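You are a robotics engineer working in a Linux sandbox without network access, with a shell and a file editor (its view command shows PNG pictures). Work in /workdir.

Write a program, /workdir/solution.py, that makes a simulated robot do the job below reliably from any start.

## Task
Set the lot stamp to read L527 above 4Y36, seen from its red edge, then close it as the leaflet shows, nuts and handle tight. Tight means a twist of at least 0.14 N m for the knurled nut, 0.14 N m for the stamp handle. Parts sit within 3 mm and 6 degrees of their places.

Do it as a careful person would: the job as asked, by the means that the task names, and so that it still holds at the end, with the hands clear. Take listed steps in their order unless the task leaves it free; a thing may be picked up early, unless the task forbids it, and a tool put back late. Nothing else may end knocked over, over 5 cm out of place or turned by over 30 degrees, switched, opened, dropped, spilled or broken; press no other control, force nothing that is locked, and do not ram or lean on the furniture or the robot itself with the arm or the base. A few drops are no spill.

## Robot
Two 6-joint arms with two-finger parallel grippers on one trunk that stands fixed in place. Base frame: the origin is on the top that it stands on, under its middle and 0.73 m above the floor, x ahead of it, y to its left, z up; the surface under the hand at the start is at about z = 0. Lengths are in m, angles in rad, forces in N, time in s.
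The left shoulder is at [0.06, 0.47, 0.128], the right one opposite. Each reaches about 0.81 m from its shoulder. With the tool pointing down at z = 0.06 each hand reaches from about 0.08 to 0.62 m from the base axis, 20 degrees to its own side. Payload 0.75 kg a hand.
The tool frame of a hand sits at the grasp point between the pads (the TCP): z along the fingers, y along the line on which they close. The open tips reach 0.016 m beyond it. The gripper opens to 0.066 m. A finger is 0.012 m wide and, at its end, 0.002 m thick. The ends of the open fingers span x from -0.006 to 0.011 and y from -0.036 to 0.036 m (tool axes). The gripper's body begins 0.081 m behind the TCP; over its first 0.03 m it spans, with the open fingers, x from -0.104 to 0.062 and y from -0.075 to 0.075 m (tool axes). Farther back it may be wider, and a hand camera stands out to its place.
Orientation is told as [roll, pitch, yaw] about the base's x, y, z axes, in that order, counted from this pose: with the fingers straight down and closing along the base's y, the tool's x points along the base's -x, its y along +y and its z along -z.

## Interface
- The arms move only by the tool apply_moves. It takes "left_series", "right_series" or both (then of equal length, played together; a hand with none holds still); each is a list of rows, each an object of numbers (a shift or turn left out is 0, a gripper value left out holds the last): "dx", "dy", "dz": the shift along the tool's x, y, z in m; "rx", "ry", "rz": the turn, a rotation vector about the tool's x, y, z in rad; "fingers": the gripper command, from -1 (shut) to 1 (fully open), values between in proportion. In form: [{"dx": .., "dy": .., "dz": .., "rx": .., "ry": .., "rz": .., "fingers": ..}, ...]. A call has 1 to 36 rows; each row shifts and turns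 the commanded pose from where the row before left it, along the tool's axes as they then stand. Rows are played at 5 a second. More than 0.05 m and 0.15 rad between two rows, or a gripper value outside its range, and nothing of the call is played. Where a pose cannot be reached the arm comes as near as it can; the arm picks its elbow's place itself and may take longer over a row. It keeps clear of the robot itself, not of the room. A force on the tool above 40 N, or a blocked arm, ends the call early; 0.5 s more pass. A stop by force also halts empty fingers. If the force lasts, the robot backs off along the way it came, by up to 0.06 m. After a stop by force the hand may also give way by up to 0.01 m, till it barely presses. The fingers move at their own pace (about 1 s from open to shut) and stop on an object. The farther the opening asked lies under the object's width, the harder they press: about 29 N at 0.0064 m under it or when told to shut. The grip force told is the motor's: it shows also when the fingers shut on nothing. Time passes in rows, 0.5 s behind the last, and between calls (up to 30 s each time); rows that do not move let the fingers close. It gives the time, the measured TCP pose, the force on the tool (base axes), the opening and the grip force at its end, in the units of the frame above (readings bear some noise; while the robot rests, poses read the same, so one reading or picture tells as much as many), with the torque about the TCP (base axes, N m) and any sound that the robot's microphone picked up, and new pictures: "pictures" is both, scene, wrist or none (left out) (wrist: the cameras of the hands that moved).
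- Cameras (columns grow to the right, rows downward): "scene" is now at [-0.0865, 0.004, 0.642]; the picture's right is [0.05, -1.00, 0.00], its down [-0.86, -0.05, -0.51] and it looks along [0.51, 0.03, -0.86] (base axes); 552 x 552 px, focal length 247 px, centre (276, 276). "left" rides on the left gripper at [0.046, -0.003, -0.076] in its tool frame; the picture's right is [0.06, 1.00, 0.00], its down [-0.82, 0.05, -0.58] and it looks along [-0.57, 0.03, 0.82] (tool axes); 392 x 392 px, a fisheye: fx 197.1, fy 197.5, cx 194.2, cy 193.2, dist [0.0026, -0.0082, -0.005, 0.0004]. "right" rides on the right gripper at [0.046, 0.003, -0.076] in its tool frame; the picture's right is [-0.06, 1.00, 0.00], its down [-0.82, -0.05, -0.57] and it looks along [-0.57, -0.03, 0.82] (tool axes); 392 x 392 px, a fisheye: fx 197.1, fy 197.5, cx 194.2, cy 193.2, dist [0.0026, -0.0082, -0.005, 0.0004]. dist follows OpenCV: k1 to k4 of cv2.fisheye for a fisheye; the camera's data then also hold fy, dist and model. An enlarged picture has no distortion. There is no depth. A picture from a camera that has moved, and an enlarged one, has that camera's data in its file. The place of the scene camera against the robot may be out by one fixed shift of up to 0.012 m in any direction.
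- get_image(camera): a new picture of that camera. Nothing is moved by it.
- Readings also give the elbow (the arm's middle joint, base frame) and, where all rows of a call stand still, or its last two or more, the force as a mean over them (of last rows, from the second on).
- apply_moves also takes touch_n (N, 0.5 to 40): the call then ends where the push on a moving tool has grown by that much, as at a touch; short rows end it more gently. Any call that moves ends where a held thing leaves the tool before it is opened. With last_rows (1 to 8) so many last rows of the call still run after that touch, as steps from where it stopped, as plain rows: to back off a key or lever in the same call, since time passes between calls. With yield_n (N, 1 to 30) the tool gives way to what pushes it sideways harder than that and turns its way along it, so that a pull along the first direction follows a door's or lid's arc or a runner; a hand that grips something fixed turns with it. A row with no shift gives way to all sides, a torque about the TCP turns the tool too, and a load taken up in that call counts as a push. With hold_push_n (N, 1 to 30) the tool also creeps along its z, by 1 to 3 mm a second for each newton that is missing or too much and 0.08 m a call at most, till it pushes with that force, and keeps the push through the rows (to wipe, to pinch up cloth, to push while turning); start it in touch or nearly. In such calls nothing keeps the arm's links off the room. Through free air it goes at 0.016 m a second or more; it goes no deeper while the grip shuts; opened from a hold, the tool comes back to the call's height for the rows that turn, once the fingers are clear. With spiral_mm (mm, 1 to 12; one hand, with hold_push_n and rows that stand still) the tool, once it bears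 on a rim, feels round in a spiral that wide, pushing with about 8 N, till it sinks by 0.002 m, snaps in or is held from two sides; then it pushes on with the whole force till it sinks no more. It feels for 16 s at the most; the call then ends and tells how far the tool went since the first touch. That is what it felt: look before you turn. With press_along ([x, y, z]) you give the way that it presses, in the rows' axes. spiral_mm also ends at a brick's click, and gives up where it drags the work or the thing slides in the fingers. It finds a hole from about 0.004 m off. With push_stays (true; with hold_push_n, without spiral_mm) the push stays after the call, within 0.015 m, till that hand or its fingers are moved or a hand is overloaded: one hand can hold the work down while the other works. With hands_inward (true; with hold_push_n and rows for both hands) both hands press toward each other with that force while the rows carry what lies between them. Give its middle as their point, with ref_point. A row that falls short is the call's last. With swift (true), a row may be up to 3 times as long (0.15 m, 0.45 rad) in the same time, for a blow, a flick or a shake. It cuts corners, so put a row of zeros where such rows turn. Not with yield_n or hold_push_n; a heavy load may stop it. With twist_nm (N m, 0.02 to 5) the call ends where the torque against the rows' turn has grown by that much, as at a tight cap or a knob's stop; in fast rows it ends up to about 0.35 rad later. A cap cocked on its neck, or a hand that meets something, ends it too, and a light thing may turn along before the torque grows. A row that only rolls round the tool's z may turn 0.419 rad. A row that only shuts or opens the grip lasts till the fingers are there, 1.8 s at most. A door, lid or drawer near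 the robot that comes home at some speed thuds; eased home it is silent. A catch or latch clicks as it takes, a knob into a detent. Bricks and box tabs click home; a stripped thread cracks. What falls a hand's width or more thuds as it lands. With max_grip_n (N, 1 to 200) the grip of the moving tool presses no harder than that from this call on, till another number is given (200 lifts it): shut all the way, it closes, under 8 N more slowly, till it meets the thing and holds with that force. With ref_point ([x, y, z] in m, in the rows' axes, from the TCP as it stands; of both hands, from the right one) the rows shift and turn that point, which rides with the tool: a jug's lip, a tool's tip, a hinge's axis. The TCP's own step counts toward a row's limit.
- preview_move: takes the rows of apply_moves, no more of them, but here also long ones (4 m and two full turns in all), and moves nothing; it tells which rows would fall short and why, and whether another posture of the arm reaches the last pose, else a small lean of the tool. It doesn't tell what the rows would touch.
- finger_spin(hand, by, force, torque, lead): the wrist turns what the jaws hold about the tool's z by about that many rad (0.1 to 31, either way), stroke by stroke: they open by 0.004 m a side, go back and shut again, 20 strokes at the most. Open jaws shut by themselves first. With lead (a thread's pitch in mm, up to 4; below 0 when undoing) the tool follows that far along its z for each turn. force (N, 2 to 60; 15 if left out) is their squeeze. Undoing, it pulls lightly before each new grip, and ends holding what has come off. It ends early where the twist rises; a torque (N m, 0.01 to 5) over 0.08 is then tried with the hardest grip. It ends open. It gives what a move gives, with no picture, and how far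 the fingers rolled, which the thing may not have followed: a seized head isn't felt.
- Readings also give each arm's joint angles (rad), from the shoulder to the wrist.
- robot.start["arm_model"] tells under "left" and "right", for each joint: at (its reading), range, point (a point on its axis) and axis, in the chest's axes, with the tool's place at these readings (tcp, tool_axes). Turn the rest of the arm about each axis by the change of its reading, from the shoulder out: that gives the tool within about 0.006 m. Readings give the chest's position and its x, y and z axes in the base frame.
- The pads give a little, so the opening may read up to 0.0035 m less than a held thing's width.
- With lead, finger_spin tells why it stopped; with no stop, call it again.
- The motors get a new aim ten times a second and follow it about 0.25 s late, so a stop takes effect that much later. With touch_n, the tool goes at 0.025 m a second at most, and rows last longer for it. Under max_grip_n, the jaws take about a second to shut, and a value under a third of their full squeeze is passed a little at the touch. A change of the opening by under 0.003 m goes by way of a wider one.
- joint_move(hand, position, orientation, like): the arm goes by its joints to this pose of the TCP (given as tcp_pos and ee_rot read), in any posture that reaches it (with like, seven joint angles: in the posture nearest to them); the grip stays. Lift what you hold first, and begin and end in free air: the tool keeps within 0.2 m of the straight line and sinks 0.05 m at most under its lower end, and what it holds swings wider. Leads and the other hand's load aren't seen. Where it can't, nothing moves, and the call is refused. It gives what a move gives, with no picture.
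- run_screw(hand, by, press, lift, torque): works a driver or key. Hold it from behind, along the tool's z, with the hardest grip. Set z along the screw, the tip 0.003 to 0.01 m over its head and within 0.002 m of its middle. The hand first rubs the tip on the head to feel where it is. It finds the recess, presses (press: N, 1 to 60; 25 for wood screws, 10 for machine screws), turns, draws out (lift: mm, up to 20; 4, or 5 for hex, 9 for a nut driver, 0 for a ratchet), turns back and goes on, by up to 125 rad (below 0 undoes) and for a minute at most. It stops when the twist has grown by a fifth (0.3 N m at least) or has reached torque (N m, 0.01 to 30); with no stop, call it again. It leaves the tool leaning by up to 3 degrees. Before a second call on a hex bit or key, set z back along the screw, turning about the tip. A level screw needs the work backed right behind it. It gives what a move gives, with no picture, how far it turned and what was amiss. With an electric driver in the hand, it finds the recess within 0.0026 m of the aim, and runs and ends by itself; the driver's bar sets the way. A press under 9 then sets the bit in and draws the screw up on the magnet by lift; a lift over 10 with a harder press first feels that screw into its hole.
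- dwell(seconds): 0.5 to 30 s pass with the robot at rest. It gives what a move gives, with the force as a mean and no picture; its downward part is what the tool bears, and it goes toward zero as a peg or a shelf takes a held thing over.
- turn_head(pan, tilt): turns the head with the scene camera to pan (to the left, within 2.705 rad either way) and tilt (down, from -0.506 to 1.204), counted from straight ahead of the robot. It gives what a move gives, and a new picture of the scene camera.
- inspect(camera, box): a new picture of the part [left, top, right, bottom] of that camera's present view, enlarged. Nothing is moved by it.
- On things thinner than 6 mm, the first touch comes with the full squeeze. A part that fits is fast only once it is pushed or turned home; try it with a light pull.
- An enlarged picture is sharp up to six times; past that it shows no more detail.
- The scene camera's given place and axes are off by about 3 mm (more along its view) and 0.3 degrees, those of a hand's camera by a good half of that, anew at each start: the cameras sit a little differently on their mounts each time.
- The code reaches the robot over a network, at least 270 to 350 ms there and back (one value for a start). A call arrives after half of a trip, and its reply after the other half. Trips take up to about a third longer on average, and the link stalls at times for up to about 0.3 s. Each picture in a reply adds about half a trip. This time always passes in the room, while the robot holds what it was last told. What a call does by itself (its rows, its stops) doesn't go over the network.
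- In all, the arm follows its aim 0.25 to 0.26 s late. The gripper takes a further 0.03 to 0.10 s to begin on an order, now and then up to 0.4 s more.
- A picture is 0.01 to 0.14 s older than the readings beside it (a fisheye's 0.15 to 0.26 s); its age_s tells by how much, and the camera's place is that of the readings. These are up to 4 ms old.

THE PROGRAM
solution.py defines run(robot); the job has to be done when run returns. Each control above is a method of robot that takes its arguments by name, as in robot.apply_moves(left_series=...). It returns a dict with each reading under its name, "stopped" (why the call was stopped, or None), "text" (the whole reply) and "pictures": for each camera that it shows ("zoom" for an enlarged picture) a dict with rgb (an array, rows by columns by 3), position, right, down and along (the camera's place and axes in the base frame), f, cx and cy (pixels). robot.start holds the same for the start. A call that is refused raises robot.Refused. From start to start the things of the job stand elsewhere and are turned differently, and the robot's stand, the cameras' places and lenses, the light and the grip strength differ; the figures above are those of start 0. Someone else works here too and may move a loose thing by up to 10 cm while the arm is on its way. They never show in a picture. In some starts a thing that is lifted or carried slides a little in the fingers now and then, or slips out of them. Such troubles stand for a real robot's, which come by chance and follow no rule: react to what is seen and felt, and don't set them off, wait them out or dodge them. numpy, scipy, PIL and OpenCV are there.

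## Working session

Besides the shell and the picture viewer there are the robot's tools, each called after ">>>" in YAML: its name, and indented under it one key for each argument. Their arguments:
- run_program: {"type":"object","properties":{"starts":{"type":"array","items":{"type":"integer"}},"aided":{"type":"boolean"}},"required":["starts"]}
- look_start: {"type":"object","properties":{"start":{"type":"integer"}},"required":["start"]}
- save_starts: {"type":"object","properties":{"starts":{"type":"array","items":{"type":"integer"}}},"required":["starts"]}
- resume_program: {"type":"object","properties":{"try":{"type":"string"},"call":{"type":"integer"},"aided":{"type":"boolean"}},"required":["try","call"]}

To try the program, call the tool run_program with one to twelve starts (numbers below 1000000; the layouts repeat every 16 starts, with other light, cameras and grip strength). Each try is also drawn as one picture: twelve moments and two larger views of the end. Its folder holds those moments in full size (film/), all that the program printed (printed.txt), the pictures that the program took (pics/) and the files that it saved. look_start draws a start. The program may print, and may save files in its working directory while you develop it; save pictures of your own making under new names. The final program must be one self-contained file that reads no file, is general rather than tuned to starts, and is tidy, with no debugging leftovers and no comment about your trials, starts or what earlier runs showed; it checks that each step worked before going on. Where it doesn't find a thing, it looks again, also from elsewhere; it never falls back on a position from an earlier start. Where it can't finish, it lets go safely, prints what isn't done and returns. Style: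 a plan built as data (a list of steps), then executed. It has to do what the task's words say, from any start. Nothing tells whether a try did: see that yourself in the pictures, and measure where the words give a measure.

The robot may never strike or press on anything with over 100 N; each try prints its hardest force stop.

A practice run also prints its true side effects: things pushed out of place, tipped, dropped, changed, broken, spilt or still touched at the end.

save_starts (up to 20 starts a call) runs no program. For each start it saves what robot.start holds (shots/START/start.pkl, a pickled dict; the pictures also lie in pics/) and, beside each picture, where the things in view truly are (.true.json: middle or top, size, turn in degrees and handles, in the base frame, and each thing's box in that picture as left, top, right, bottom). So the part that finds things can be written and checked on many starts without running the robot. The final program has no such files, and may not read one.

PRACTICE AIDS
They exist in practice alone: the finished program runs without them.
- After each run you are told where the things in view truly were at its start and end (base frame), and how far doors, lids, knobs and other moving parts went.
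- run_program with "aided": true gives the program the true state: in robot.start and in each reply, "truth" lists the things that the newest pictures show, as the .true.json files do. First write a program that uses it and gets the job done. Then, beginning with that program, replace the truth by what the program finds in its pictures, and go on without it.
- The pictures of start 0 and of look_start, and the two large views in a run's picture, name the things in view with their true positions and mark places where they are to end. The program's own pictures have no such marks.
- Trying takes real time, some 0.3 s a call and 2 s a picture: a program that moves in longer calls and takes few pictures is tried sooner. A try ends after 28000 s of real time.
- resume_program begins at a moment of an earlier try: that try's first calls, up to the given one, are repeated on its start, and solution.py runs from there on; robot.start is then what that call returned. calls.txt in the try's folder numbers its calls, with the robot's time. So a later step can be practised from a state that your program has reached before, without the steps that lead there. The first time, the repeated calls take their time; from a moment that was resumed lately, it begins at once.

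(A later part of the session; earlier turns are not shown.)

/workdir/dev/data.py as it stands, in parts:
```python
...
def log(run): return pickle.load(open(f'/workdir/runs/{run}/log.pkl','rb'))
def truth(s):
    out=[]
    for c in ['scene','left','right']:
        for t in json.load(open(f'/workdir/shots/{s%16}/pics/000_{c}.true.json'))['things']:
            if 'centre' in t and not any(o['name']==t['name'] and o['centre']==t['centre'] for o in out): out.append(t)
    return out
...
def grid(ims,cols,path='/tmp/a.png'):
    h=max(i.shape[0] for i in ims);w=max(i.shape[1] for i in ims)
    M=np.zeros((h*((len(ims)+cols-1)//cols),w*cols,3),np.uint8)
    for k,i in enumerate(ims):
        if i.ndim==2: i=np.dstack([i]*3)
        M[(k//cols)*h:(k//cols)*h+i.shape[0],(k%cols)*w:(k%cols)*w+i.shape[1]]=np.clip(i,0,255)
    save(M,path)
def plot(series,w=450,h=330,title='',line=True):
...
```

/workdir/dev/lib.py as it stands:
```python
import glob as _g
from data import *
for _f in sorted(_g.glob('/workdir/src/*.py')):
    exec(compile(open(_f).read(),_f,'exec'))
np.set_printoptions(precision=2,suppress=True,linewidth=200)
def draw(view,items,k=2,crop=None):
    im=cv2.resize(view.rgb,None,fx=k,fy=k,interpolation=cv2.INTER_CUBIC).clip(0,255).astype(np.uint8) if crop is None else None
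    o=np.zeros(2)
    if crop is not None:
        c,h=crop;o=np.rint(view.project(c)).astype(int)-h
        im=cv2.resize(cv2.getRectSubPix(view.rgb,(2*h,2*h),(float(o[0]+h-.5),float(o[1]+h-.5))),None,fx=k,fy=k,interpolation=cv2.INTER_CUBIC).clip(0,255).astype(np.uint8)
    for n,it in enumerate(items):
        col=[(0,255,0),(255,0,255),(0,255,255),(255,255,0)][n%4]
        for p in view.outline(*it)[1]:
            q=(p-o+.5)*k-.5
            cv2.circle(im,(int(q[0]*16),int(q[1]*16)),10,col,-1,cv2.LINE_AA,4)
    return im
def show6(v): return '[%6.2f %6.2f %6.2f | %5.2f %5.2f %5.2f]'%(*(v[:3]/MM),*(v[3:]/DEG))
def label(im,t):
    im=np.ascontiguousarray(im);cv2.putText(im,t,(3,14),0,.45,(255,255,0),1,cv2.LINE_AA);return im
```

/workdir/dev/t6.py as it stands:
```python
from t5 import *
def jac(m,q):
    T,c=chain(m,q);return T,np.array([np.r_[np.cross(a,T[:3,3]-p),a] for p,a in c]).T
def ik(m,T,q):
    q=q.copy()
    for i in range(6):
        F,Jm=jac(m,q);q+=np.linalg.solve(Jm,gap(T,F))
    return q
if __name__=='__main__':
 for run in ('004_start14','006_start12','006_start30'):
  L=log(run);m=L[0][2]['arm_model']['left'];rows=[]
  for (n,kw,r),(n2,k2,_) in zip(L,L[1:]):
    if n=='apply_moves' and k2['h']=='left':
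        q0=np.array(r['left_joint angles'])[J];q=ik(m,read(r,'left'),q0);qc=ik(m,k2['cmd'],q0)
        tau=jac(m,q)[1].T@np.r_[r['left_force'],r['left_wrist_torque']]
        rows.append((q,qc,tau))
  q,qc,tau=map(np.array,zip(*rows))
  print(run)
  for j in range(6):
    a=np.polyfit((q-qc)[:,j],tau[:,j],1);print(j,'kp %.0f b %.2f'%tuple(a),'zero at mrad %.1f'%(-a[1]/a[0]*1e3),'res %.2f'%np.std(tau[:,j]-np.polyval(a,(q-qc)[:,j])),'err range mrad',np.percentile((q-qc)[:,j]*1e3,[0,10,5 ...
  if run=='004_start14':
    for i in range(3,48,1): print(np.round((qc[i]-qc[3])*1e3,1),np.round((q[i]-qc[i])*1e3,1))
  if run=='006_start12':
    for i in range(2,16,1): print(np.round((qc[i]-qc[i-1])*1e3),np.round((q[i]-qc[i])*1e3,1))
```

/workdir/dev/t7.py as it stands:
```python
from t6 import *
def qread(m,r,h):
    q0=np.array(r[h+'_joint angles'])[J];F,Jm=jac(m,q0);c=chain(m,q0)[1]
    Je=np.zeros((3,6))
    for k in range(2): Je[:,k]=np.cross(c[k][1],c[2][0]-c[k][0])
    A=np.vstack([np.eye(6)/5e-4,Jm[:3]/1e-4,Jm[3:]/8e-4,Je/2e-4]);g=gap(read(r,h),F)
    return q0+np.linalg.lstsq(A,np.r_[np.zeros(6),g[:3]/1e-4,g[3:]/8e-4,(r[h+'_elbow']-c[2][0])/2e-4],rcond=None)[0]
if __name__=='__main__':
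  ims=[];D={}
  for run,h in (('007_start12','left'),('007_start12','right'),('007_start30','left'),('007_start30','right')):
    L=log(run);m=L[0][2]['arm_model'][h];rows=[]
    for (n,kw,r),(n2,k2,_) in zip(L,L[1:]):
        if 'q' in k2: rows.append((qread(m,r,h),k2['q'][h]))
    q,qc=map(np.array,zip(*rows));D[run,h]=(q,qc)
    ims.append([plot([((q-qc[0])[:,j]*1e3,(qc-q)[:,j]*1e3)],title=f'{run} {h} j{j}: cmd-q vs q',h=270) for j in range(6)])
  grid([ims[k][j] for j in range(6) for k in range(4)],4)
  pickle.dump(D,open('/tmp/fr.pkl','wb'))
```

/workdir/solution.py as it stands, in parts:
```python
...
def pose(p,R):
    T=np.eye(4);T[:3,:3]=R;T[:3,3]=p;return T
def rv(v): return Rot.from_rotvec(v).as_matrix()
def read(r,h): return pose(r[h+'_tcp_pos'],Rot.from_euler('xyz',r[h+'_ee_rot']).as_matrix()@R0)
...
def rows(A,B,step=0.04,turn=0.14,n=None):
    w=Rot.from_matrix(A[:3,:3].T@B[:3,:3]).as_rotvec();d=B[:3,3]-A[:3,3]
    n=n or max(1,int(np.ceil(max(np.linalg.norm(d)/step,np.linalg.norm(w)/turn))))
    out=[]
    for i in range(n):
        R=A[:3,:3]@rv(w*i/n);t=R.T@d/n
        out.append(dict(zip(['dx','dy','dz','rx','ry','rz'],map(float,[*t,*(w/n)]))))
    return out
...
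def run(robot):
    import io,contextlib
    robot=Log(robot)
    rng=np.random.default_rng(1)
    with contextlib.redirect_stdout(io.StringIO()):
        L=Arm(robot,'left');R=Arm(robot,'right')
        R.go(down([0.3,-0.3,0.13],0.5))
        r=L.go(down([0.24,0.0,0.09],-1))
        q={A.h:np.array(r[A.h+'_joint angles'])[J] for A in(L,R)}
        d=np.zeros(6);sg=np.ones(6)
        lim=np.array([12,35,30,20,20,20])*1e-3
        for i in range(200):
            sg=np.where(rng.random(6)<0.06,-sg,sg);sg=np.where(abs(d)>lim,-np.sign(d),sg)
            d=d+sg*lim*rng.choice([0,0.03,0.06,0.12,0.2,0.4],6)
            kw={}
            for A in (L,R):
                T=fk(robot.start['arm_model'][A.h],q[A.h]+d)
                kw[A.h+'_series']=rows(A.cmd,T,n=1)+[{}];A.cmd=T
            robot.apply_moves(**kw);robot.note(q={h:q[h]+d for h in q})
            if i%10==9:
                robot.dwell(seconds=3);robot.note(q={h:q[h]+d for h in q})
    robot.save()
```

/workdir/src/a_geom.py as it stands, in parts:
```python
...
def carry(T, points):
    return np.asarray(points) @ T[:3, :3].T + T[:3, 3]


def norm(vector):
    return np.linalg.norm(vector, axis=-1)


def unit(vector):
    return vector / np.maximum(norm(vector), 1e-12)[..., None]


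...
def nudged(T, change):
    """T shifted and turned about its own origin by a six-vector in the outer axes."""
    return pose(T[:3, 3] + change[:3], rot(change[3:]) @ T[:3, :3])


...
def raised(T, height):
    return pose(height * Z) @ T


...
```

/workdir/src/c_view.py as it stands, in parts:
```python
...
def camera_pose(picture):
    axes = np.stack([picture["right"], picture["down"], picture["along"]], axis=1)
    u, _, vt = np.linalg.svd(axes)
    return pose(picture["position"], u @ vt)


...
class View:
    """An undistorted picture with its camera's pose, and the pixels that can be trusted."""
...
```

View /tmp/a.png

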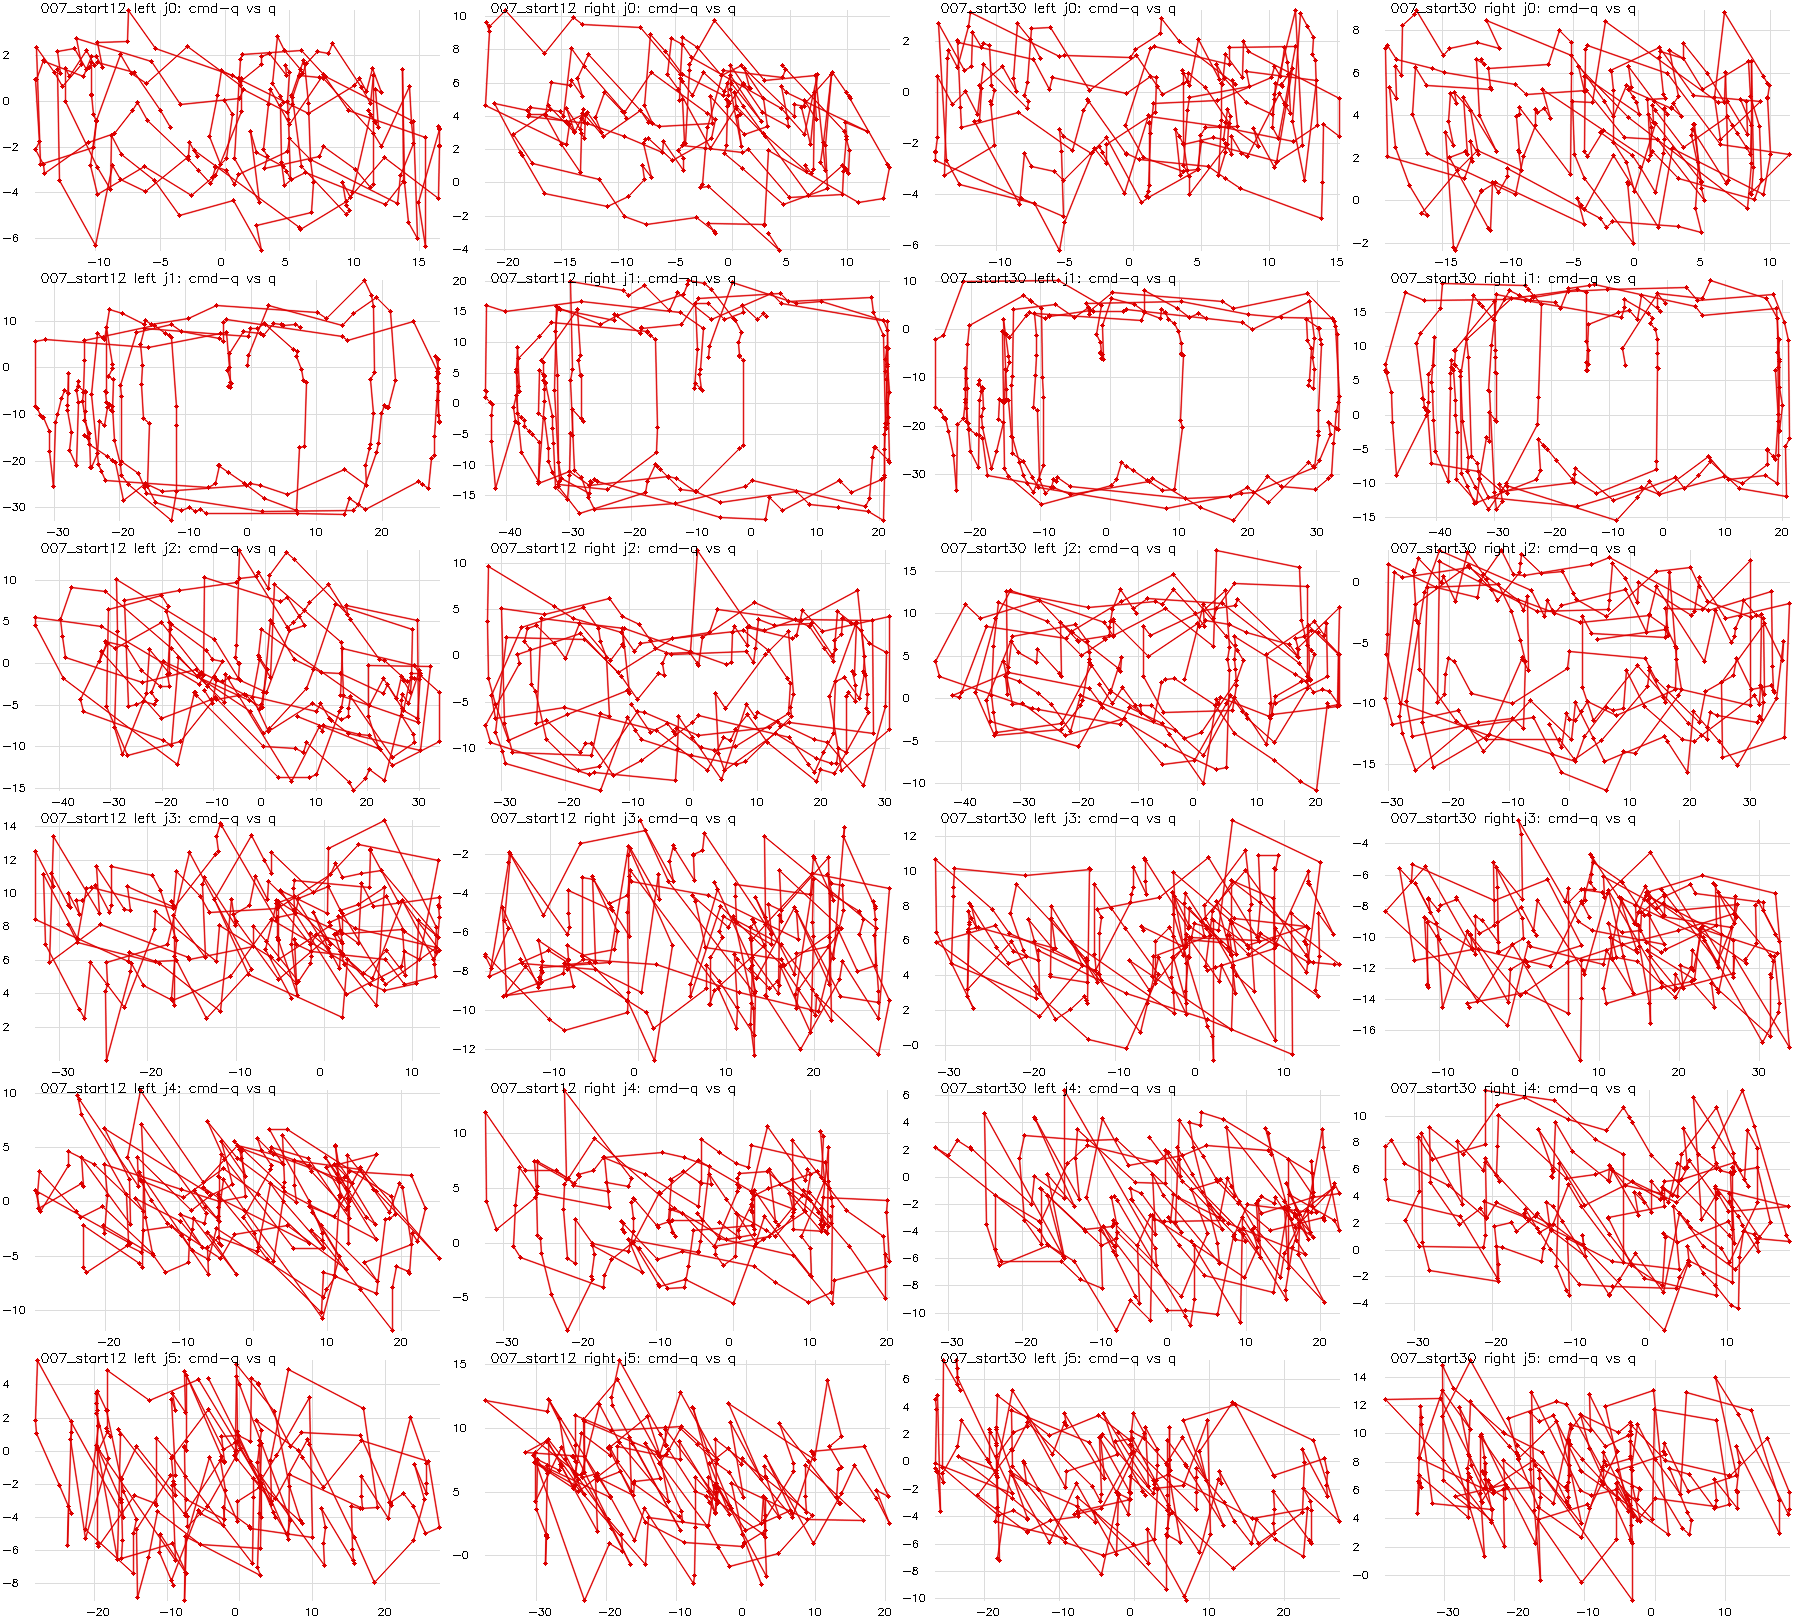

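```bash
cd /workdir/dev; cat > t8.py <<'E'
from lib import *
D=pickle.load(open('/tmp/fr.pkl','rb'))
q,qc=D['007_start30','left'];n=np.arange(110)
grid([plot([(n,(qc-qc[0])[n,j]*1e3),(n,(q-qc[0]+(qc-q).mean(0))[n,j]*1e3)],w=1800,h=300,title=f'j{j} red cmd, blue read') for j in (0,2,3,4,5)],1)
E
python3 t8.py
```

```text
(no output)
```

View /tmp/a.png

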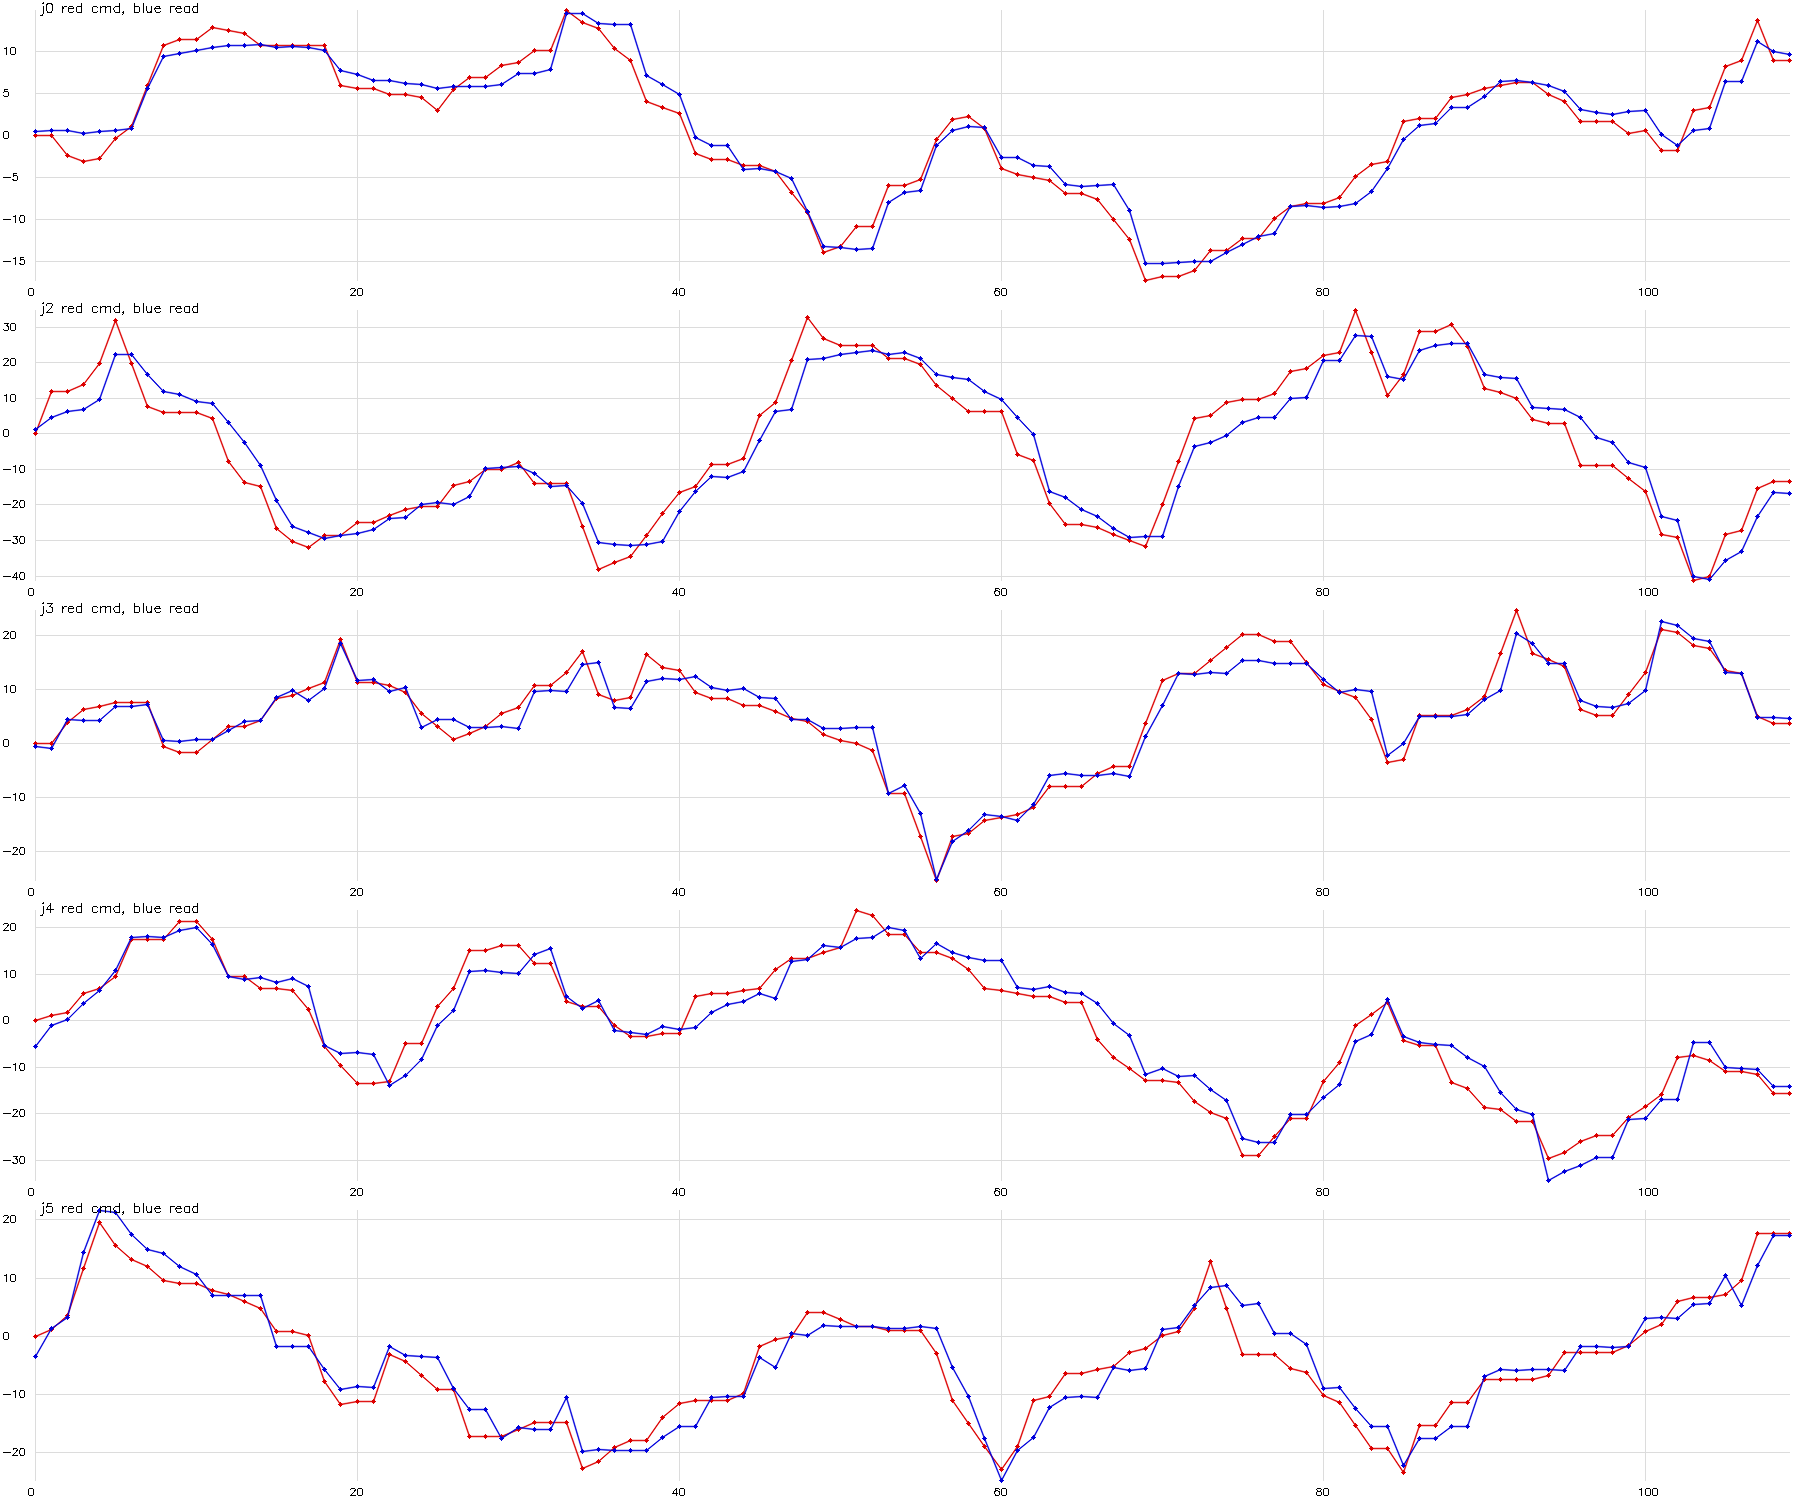

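```bash
cd /workdir; python3 - <<'E'
s=open('solution.py').read()
s=s.replace("kw[A.h+'_series']=rows(A.cmd,T,n=1)+[{}];A.cmd=T","W=T@pose([0,0,0],rv([0,0,0.03 if A is L else 0.015]));kw[A.h+'_series']=rows(A.cmd,W,n=1)+rows(W,T,n=1);A.cmd=T").replace("range(200)","range(110)")
open('solution.py','w').write(s)
E
```

```text
(no output)
```

>>> run_program:
  starts: [30]
  aided: true

```text
start 30: the program ran to its end; ended at 180 s after 123 calls; force stops 0; side effects: none; picture: runs/008_start30/film.png
truly, at the start (base frame, m): stamp frame middle [0.241, 0.028, 0.024], turned 180.0 degrees; two type middle [0.503, 0.523, 0.014], turned -143.0 degrees; three type middle [0.481, 0.197, 0.022], turned 165.0 degrees; four type middle [0.26, 0.247, 0.022], turned 89.0 degrees; five type middle [0.338, 0.106, 0.014], turned 144.0 degrees; six type middle [0.378, 0.498, 0.014], turned 135.0 degrees; seven type middle [0.434, 0.332, 0.022], turned -12.0 degrees; letter l type middle [0.26, 0.354, 0.022], turned 57.0 degrees; letter y type middle [0.238, 0.143, 0.014], turned 6.0 degrees; stamp back plate middle [0.209, -0.142, 0.022], turned 93.0 degrees; knurled nut middle [0.455, -0.274, 0.015], turned 37.0 degrees; knurled nut middle [0.418, -0.056, 0.007], turned 17.0 degrees; stamp handle middle [0.393, -0.224, 0.037], turned 164.0 degrees; nine type middle [0.383, 0.235, 0.022], turned -90.0 degrees; eight type middle [0.383, 0.295, 0.022], turned -90.0 degrees; letter m type middle [0.298, 0.355, 0.022], turned -90.0 degrees
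truly, at the end (base frame, m): stamp frame middle [0.241, 0.028, 0.024], turned 180.0 degrees; three type middle [0.481, 0.197, 0.022], turned 165.0 degrees; four type middle [0.26, 0.247, 0.022], turned 89.0 degrees; five type middle [0.338, 0.106, 0.014], turned 144.0 degrees; six type middle [0.378, 0.498, 0.014], turned 135.0 degrees; seven type middle [0.434, 0.332, 0.022], turned -12.0 degrees; letter l type middle [0.26, 0.354, 0.022], turned 57.0 degrees; letter y type middle [0.238, 0.143, 0.014], turned 6.0 degrees; stamp back plate middle [0.209, -0.142, 0.022], turned 93.0 degrees; knurled nut middle [0.455, -0.274, 0.015], turned 37.0 degrees; knurled nut middle [0.418, -0.056, 0.007], turned 17.0 degrees; stamp handle middle [0.393, -0.224, 0.037], turned 164.0 degrees; lot stamp parts board middle [0.368, -0.305, 0.004], turned -91.0 degrees; nine type middle [0.383, 0.235, 0.022], turned -90.0 degrees; eight type middle [0.383, 0.295, 0.022], turned -90.0 degrees; lot stamp parts board middle [0.383, 0.325, 0.007], turned -90.0 degrees
```

```bash
cd /workdir/dev; cat > t8.py <<'E'
from t7 import *
D=pickle.load(open('/tmp/fr.pkl','rb'))
for h in('left','right'):
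    run='008_start30';L=log(run);m=L[0][2]['arm_model'][h];rows=[]
    for (n,kw,r),(n2,k2,_) in zip(L,L[1:]):
        if 'q' in k2: rows.append((qread(m,r,h),k2['q'][h]))
    D[run,h]=tuple(map(np.array,zip(*rows)))
pickle.dump(D,open('/tmp/fr.pkl','wb'))
for k,(q,qc) in D.items():
    out=[]
    for j in range(6):
        f=lambda x:(np.clip(q[:-1,j],qc[1:,j]-x[0]-x[1],qc[1:,j]-x[0]+x[1])-q[1:,j])*1e3
        r=least_squares(f,[(qc-q)[:,j].mean(),(qc-q)[:,j].std()*.8],x_scale=1e-3);out.append('%5.1f+-%4.1f (%.1f)'%(*r.x*1e3,r.fun.std()))
    print(k,*out)
q,qc=D['008_start30','left'];n=np.arange(110)
grid([plot([(n,(qc-qc[0])[n,j]*1e3),(n,(q-qc[0]+(qc-q).mean(0))[n,j]*1e3)],w=1500,h=220,title=f'j{j} red cmd, blue read') for j in (0,2,3,4)],1)
E
python3 t8.py
```

```text
('007_start12', 'left')  -1.2+- 2.6 (0.9)  -9.2+-19.9 (1.5)  -0.9+- 7.0 (3.5)   8.0+- 2.3 (1.7)  -0.6+- 3.4 (2.9)  -1.6+- 3.2 (1.9)
('007_start12', 'right')   3.5+- 3.3 (1.6)   0.6+-15.8 (1.4)  -3.7+- 6.6 (1.9)  -6.3+- 2.6 (1.6)   2.4+- 4.2 (2.0)   5.9+- 2.2 (2.8)
('007_start30', 'left')  -0.7+- 2.2 (0.8) -14.5+-19.4 (1.2)   3.4+- 6.4 (2.4)   6.0+- 2.2 (1.8)  -2.4+- 3.2 (2.5)  -1.3+- 3.2 (2.2)
('007_start30', 'right')   3.5+- 2.9 (1.3)   3.3+-14.0 (1.1)  -6.2+- 5.8 (1.8) -10.0+- 2.4 (1.8)   3.2+- 3.9 (2.1)   7.7+- 2.5 (2.2)
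('008_start30', 'left')  -0.7+- 1.8 (0.8) -15.9+-19.0 (1.3)   5.2+- 5.7 (2.3)   6.3+- 1.4 (1.8)  -4.4+- 2.0 (2.4)   2.0+- 0.6 (2.7)
('008_start30', 'right')   3.4+- 2.0 (1.6)   2.4+-13.6 (1.3)  -5.5+- 5.9 (1.8) -10.6+- 1.4 (2.0)   2.7+- 3.4 (1.8)   3.9+- 0.6 (3.2)
```

View /tmp/a.png

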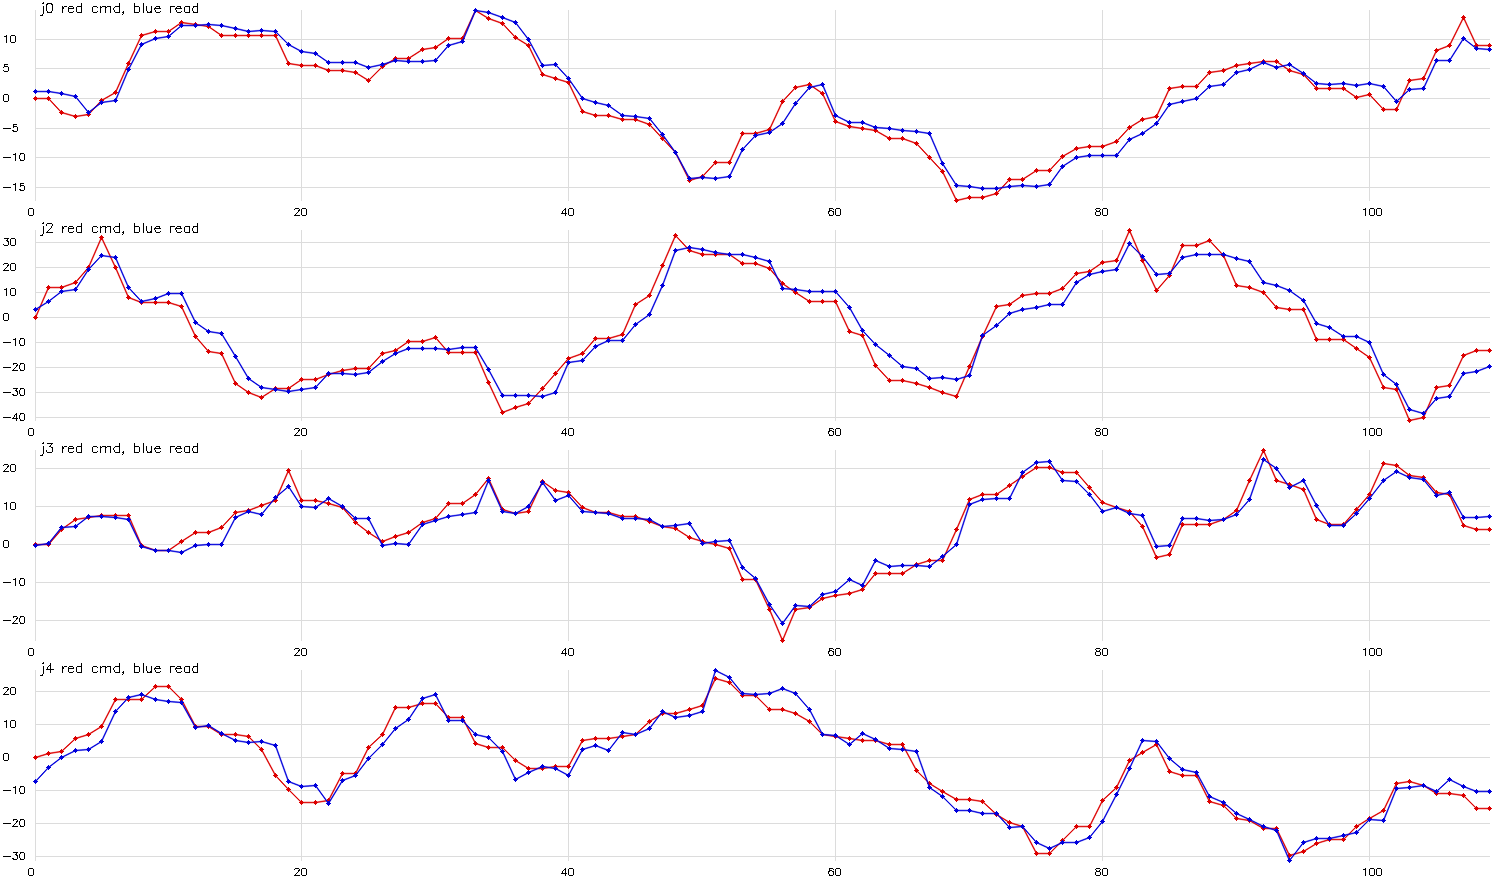

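```bash
cd /workdir
cat > mk.sh <<'E'
#!/bin/sh
cd /workdir; cat src/*.py "$@" > solution.py; python3 -m py_compile solution.py; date
E
chmod +x mk.sh
cat > src/d_arm.py <<'E'


# ---------------------------------------------------------------- the arms

DOWN = np.diag([-1.0, 1.0, -1.0])
FULL_OPENING = 0.066


class Linkage:
    """The kinematics of one arm, from the model that the robot gives of itself."""

    JOINTS = [0, 1, 3, 4, 5, 6]

    def __init__(self, model, chest):
        self.axes = unit(np.array(model["axis"])[self.JOINTS])
        self.points = np.array(model["point"])[self.JOINTS] + chest
        self.limits = np.array(model["range"])[self.JOINTS]
        self.tool = pose(model["tcp"] + chest, Rotation.from_matrix(np.array(model["tool_axes"]).T).as_matrix())
        self.tool, self.points, self.axes = self.chain(-np.array(model["at"])[self.JOINTS])
        self.shoulder, elbow, wrist = self.points[[1, 2, 4]]
        self.upper, self.fore = elbow - self.shoulder, wrist - elbow
        self.wrist = carry(inv(self.tool), wrist)

    def chain(self, q):
        T, points, axes = np.eye(4), [], []
        for angle, point, axis in zip(q, self.points, self.axes):
            points.append(carry(T, point))
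            axes.append(T[:3, :3] @ axis)
            turn = rot(angle * axis)
            T = T @ pose(point - turn @ point, turn)
        return T @ self.tool, np.array(points), np.array(axes)

    def forward(self, q):
        return self.chain(q)[0]

    def jacobian(self, q, point=None):
        T, points, axes = self.chain(q)
        return np.hstack([np.cross(axes, (T[:3, 3] if point is None else point) - points), axes]).T

    def slack(self, T):
        """How much farther the wrist could be stretched from the shoulder."""
        return norm(self.upper) + norm(self.fore) - norm(carry(T, self.wrist) - self.shoulder)

    def rough(self, T):
        """The elbow-up joint angles for a tool pose, in closed form."""
        x, y, z = carry(T, self.wrist) - self.shoulder
        a, b, span = norm(self.upper), norm(self.fore), norm([x, y, z])
        rise = np.arctan2(z, np.hypot(x, y))
        upper = rise + np.arccos(np.clip((a * a + span * span - b * b) / (2 * a * span), -1, 1))
        fore = rise - np.arccos(np.clip((b * b + span * span - a * a) / (2 * b * span), -1, 1))
        q = np.zeros(6)
        q[0] = np.arctan2(y, x) * np.sign(self.axes[0, 2])
        q[1] = np.arctan2(self.upper[2], self.upper[0]) - upper
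        q[2] = np.arctan2(self.fore[2], self.fore[0]) - fore - q[1]
        along = unit(self.fore)
        basis = np.stack([along, Y, np.cross(along, Y)], axis=1)
        arm = rot(q[0] * self.axes[0]) @ rot((q[1] + q[2]) * Y)
        hand = basis.T @ arm.T @ T[:3, :3] @ self.tool[:3, :3].T @ basis
        q[3] = np.arctan2(hand[1, 0], -hand[2, 0]) * np.sign(self.axes[3] @ along)
        q[4] = np.arccos(np.clip(hand[0, 0], -1, 1))
        q[5] = np.arctan2(hand[0, 1], hand[0, 2]) * np.sign(self.axes[5] @ along)
        return q

    def inverse(self, T):
        q = self.rough(T)
        for _ in range(2):
            jacobian = self.jacobian(q)
            q += np.linalg.solve(jacobian.T @ jacobian + 1e-5 * np.eye(6), jacobian.T @ gap(T, self.forward(q)))
        return q


class Friction:
    """Tracks by how much each joint's command has to lead it: an offset and a half-width."""

    def __init__(self):
        self.state = np.array([[0, 0, 0, 0, 0, 0], [2.5, 15, 6.3, 2.2, 3.4, 2.6]]).T * 1e-3
        self.doubt = np.array([np.diag([8e-3, 0.2 * width]) ** 2 for width in self.state[:, 1]])

    def lead(self, direction, reach):
        offset, width = self.state.T.copy()
        offset[1] -= 0.05 * (reach - 0.35)
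        width[1] += 0.02 * (reach - 0.35)
        return offset + direction * width

    def forget(self, amount):
        self.doubt[:, 0, 0] += np.square(amount)

    def learn(self, direction, reach, seen, moved):
        surprise = seen - self.lead(direction, reach)
        for j in np.flatnonzero(moved):
            row = np.array([1, direction[j]])
            gain = self.doubt[j] @ row / (row @ self.doubt[j] @ row + 1.6e-3 ** 2)
            self.state[j] += gain * surprise[j]
            self.doubt[j] -= np.outer(gain, row @ self.doubt[j])


class Arm:
    """One arm with its camera. Poses are true ones: the readings mended by the calibration."""

    def __init__(self, robot, name):
        self.robot, self.name = robot, name
        start = robot.start
        self.links = Linkage(start["arm_model"][name], np.array(start["chest position"]))
        self.friction = Friction()
        self.offsets = np.zeros(6)
        self.calibrated = False
        self.take(start)
        self.command = self.reading
        self.lens = start["pictures"][name]
        self.read_mount = self.mount = inv(self.reading) @ camera_pose(self.lens)
        self.held, self.grip = None, None

    def take(self, reply):
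        def value(key):
            return np.array(reply[f"{self.name}_{key}"])

        self.reply = reply
        self.reading = pose(value("tcp_pos"), Rotation.from_euler("xyz", value("ee_rot")).as_matrix() @ DOWN)
        self.opening = float(value("gripper_width"))
        self.q = self.links.inverse(self.reading)

    @property
    def tool(self):
        return self.links.forward(self.q + self.offsets)

    def joints_for(self, T):
        return self.links.inverse(T) - self.offsets

    def reach_at(self, q):
        return norm((self.links.chain(q)[1][4] - self.links.shoulder)[:2])

    def reaches(self, T, margin=1.0):
        q = self.links.rough(T) - self.offsets
        low, high = self.links.limits.T
        return (self.links.slack(T) > 0.012 * margin and abs(q[3]) < 2.2 and q[4] > 0.25
                and np.all((q > low + 0.1 * margin) & (q < high - 0.1 * margin)))

    def send(self, commands, opening=None, rest=0, **options):
        """Play commanded poses as rows, then rest for some rows."""
        rows = []
        for target in commands:
            start, way = self.command, gap(target, self.command)
            count = int(max(norm(way[:3]) / 0.048, norm(way[3:]) / 0.145)) + 1
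            for i in range(count):
                following = nudged(start, way * (i + 1) / count)
                step = inv(self.command) @ following
                rows.append(dict(zip(("dx", "dy", "dz", "rx", "ry", "rz"), map(float, gap(step, np.eye(4))))))
                self.command = following
        rows += [{} for _ in range(rest)]
        if opening is not None:
            rows[0]["fingers"] = float(np.clip(2 * opening / FULL_OPENING - 1, -1, 1))
        for i in range(0, len(rows), 36):
            self.take(self.robot.apply_moves(**{f"{self.name}_series": rows[i:i + 36]}, **options))
            if self.reply["stopped"]:
                self.lose_command()
                raise Setback(f"the {self.name} arm stopped: {self.reply['stopped']}")

    def lose_command(self):
        self.command = self.reading
        self.friction.state[:, 0] = 0
        self.friction.forget(0.015)

    def drive(self, postures, free=True, rest=1, **options):
        """Follow joint postures, with the command leading each joint by its friction."""
        start = last = self.q
        direction, commands = np.zeros(6), []
        for q in postures:
            moving = np.abs(q - last) > 0.6e-3
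            direction, last = np.where(moving, np.sign(q - last), direction), np.where(moving, q, last)
            aim = last + self.friction.lead(direction, self.reach_at(q))
            commands.append(self.links.forward(aim))
        self.send(commands, rest=rest, **options)
        travel = np.abs(last - start)
        self.friction.forget(np.minimum(0.7e-3 + 0.02 * travel.max(), 4e-3) * (direction != 0))
        if free:
            self.friction.learn(direction, self.reach_at(self.q), aim - self.q, direction != 0)

    def line(self, target, step=0.015, start=None):
        start = self.tool if start is None else start
        way = gap(target, start)
        count = int(max(norm(way[:3]) / step, norm(way[3:]) / 0.1)) + 1
        shares = np.r_[0.15, np.arange(1, count + 1)] / count
        return [nudged(start, way * share) for share in shares]

    def follow(self, poses, **options):
        self.drive([self.joints_for(T) for T in poses], **options)

    def go(self, target, step=0.015, **options):
        self.follow(self.line(target, step), **options)

    def settle(self, target, within=0.8 * MM, tries=3):
        for _ in range(tries):
            miss = gap(target, self.tool)
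            if norm(miss[:2]) < within and abs(miss[2]) < 1.5 * within and norm(miss[3:]) < 0.7 * DEG:
                break
            self.follow([target])

    def trim(self, point, shift):
        """Shift a point of the tool a little sideways with the two fine wrist joints alone."""
        change = np.zeros(6)
        change[3:5] = np.linalg.solve(self.links.jacobian(self.q, point)[:2, 3:5], shift[:2])
        self.drive([self.q + change], rest=0)

    def set_fingers(self, opening, **options):
        self.send([], opening=opening, rest=2, **options)

    def look(self, points, margin=12):
        """An enlarged picture of this hand's camera that frames the given points."""
        local = carry(inv(self.tool @ self.mount), points)
        off_axis = np.minimum(np.arctan2(norm(local[:, :2]), local[:, 2]), 52 * DEG)
        pixels = [self.lens["cx"], self.lens["cy"]] + self.lens["f"] * unit(local[:, :2]) * off_axis[:, None]
        size = len(self.lens["rgb"])
        half = np.clip(np.ptp(pixels, axis=0).max() / 2 + margin, size / 10, 0.31 * size)
        middle = np.clip((pixels.min(0) + pixels.max(0)) / 2, 0.07 * size + half, 0.93 * size - half)
        box = [int(v) for v in np.r_[middle - half, middle + half]]
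        picture = self.robot.inspect(camera=self.name, box=box)["pictures"]["zoom"]
        self.reading = camera_pose(picture) @ inv(self.read_mount)
        self.q = self.links.inverse(self.reading)
        return View(picture, self.tool @ self.mount, blur=1.0)


class Setback(Exception):
    """A step did not go as meant; it can be tried again after a fresh look."""


def pointing(position, yaw, lean=(0, 0, 0)):
    return pose(position, rot(lean) @ rot(yaw * Z) @ DOWN)
E
cat > dev/logw.py <<'E'


import pickle, sys, io, traceback
class Log:
    def __init__(s,robot):
        s.r=robot;s.log=[];s.start=robot.start;s.Refused=robot.Refused;s.n=0;s.t=0
        s.add('start',{},robot.start)
    def add(s,name,kw,r):
        d={k:v for k,v in r.items() if k!='pictures'};d['n']=s.n;s.t=r.get('time',s.t)
        d['pictures']={c:{k:v for k,v in p.items() if k!='rgb'} for c,p in (r.get('pictures') or {}).items()}
        s.log.append((name,kw,d))
    def note(s,**k): s.log.append(('note',dict(k,n=s.n),{}))
    def __getattr__(s,name):
        def f(**kw):
            s.n+=1;r=getattr(s.r,name)(**kw);s.add(name,kw,r);return r
        return f
    def save(s): pickle.dump(s.log,open('log.pkl','wb'))
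np.set_printoptions(precision=2,suppress=True,linewidth=200)
def show6(v): return '[%.2f %.2f %.2f | %.2f %.2f %.2f]'%(*(v[:3]/MM),*(v[3:]/DEG))
def logged(main):
    def run(robot):
        global LOG
        LOG=Log(robot);old=sys.stdout;sys.stdout=open('out.txt','w',buffering=1)
        try: main(LOG)
        except Exception: traceback.print_exc(file=sys.stdout);old.write('CRASH '+traceback.format_exc()[-300:])
        finally: sys.stdout.close();sys.stdout=old;LOG.save()
    return run
E
cat > dev/e1.py <<'E'
@logged
def run(robot):
    L=Arm(robot,'left');R=Arm(robot,'right')
    R.go(pointing([0.22,-0.5,0.25],0),step=.035)
    rng=np.random.default_rng(0)
    print(robot.preview_move(left_series=[dict(dz=0.01)])['text'])
    print(robot.preview_move(left_series=[dict(dx=-0.5)])['text'])
    for i in range(14):
        T=pointing([0.22+rng.uniform(-.08,.08),0.08+rng.uniform(-.08,.08),0.075],-1+rng.uniform(-1,1))
        L.go(raised(T,0.04),step=.03,rest=2);e0=gap(L.tool,raised(T,.04))
        L.go(T);e1=gap(L.tool,T)
        L.settle(T,tries=1);e2=gap(L.tool,T)
        tip=[0,0,.02];es=[]
        for k in range(8):
            e=carry(T,tip)-carry(L.tool,tip);es.append(norm(e[:2])/MM)
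            if norm(e[:2])<.25*MM:break
            L.trim(carry(L.tool,tip),e)
        A=L.tool
        if i%2: B=raised(A,-.004);L.follow([B],rest=0)
        else:
            q=L.q+[0,.004/L.reach_at(L.q),0,0,0,0];B=L.links.forward(q);L.drive([q],rest=0)
        print(e0[:3]/MM,e1[:3]/MM,e2[:3]/MM,np.array(es),'ik' if i%2 else 'sh',(carry(L.tool,tip)-carry(B,tip))/MM)
        L.go(raised(T,0.04))
    print(L.friction.state.T*1e3)
E
./mk.sh dev/logw.py dev/e1.py; cd dev; python3 - <<'E'
from lib import *
d=pickle.load(open('../shots/0/start.pkl','rb'))
for h in('left','right'):
    K=Linkage(d['arm_model'][h],np.array(d['chest position']));print(K.axes,K.points,K.wrist)
    for q in ([.5,.3,1.2,.4,1.2,2.5],[-1,.8,.5,-1.4,.6,-2.9]):
        T=K.forward(q);print((K.rough(T)-q)*1e3,(K.inverse(T)-q)*1e3)
print([t for t in truth(6) if 'leaf' in t['name']])
E
```

```text
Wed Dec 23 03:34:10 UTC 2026
[[ 0.  0. -1.]
 [-0.  1.  0.]
 [-0.  1.  0.]
 [-0.  0. -1.]
 [ 0.  1.  0.]
 [-0. -0. -1.]] [[0.06 0.47 0.08]
 [0.06 0.47 0.13]
 [0.12 0.47 0.43]
 [0.12 0.47 0.63]
 [0.12 0.47 0.73]
 [0.12 0.47 0.83]] [-0.   0.  -0.2]
[ 0.07  0.06 -0.23 -0.19  0.1   0.19] [ 0.  0. -0. -0.  0.  0.]
[ 0.    0.21 -0.13 -0.33 -0.01  0.29] [ 0. -0.  0. -0. -0.  0.]
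[[ 0.  0.  1.]
 [-0.  1.  0.]
 [-0.  1. -0.]
 [-0. -0.  1.]
 [-0.  1.  0.]
 [ 0. -0.  1.]] [[ 0.06 -0.47  0.08]
 [ 0.06 -0.47  0.13]
 [ 0.12 -0.47  0.43]
 [ 0.12 -0.47  0.63]
 [ 0.12 -0.47  0.73]
 [ 0.12 -0.47  0.83]] [-0.  -0.  -0.2]
[ 0.12 -0.21  0.4   0.32  0.06 -0.5 ] [-0. -0.  0.  0. -0. -0.]
[-0.05 -0.31  0.59  0.06 -0.38  0.28] [ 0. -0.  0. -0. -0.  0.]
[{'name': 'lot stamp leaflet', 'centre': [0.583, 0.01, 0.133], 'size': [0.42, 0.193, 0.265], 'yaw': -90.0, 'tilt': 0, 'foot_top_z': [0.0, 0.265], 'box': [211, 136, 356, 243]}]
```

>>> run_program:
  starts: [30]
  aided: true

```text
start 30: the program ran to its end; ended at 195 s after 130 calls; force stops 0; side effects: none; picture: runs/009_start30/film.png
truly, at the start (base frame, m): stamp frame middle [0.241, 0.028, 0.024], turned 180.0 degrees; two type middle [0.503, 0.523, 0.014], turned -143.0 degrees; three type middle [0.481, 0.197, 0.022], turned 165.0 degrees; four type middle [0.26, 0.247, 0.022], turned 89.0 degrees; five type middle [0.338, 0.106, 0.014], turned 144.0 degrees; six type middle [0.378, 0.498, 0.014], turned 135.0 degrees; seven type middle [0.434, 0.332, 0.022], turned -12.0 degrees; letter l type middle [0.26, 0.354, 0.022], turned 57.0 degrees; letter y type middle [0.238, 0.143, 0.014], turned 6.0 degrees; stamp back plate middle [0.209, -0.142, 0.022], turned 93.0 degrees; knurled nut middle [0.455, -0.274, 0.015], turned 37.0 degrees; knurled nut middle [0.418, -0.056, 0.007], turned 17.0 degrees; stamp handle middle [0.393, -0.224, 0.037], turned 164.0 degrees; nine type middle [0.383, 0.235, 0.022], turned -90.0 degrees; eight type middle [0.383, 0.295, 0.022], turned -90.0 degrees; letter m type middle [0.298, 0.355, 0.022], turned -90.0 degrees
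truly, at the end (base frame, m): stamp frame middle [0.241, 0.028, 0.024], turned 180.0 degrees; three type middle [0.481, 0.197, 0.022], turned 165.0 degrees; four type middle [0.26, 0.247, 0.022], turned 89.0 degrees; five type middle [0.338, 0.106, 0.014], turned 144.0 degrees; six type middle [0.378, 0.498, 0.014], turned 135.0 degrees; seven type middle [0.434, 0.332, 0.022], turned -12.0 degrees; letter l type middle [0.26, 0.354, 0.022], turned 57.0 degrees; letter y type middle [0.238, 0.143, 0.014], turned 6.0 degrees; stamp back plate middle [0.209, -0.142, 0.022], turned 93.0 degrees; knurled nut middle [0.455, -0.274, 0.015], turned 37.0 degrees; knurled nut middle [0.418, -0.056, 0.007], turned 17.0 degrees; stamp handle middle [0.393, -0.224, 0.037], turned 164.0 degrees; nine type middle [0.383, 0.235, 0.022], turned -90.0 degrees; eight type middle [0.383, 0.295, 0.022], turned -90.0 degrees; letter m type middle [0.298, 0.355, 0.022], turned -90.0 degrees; lot stamp parts board middle [0.383, 0.325, 0.007], turned -90.0 degrees
```

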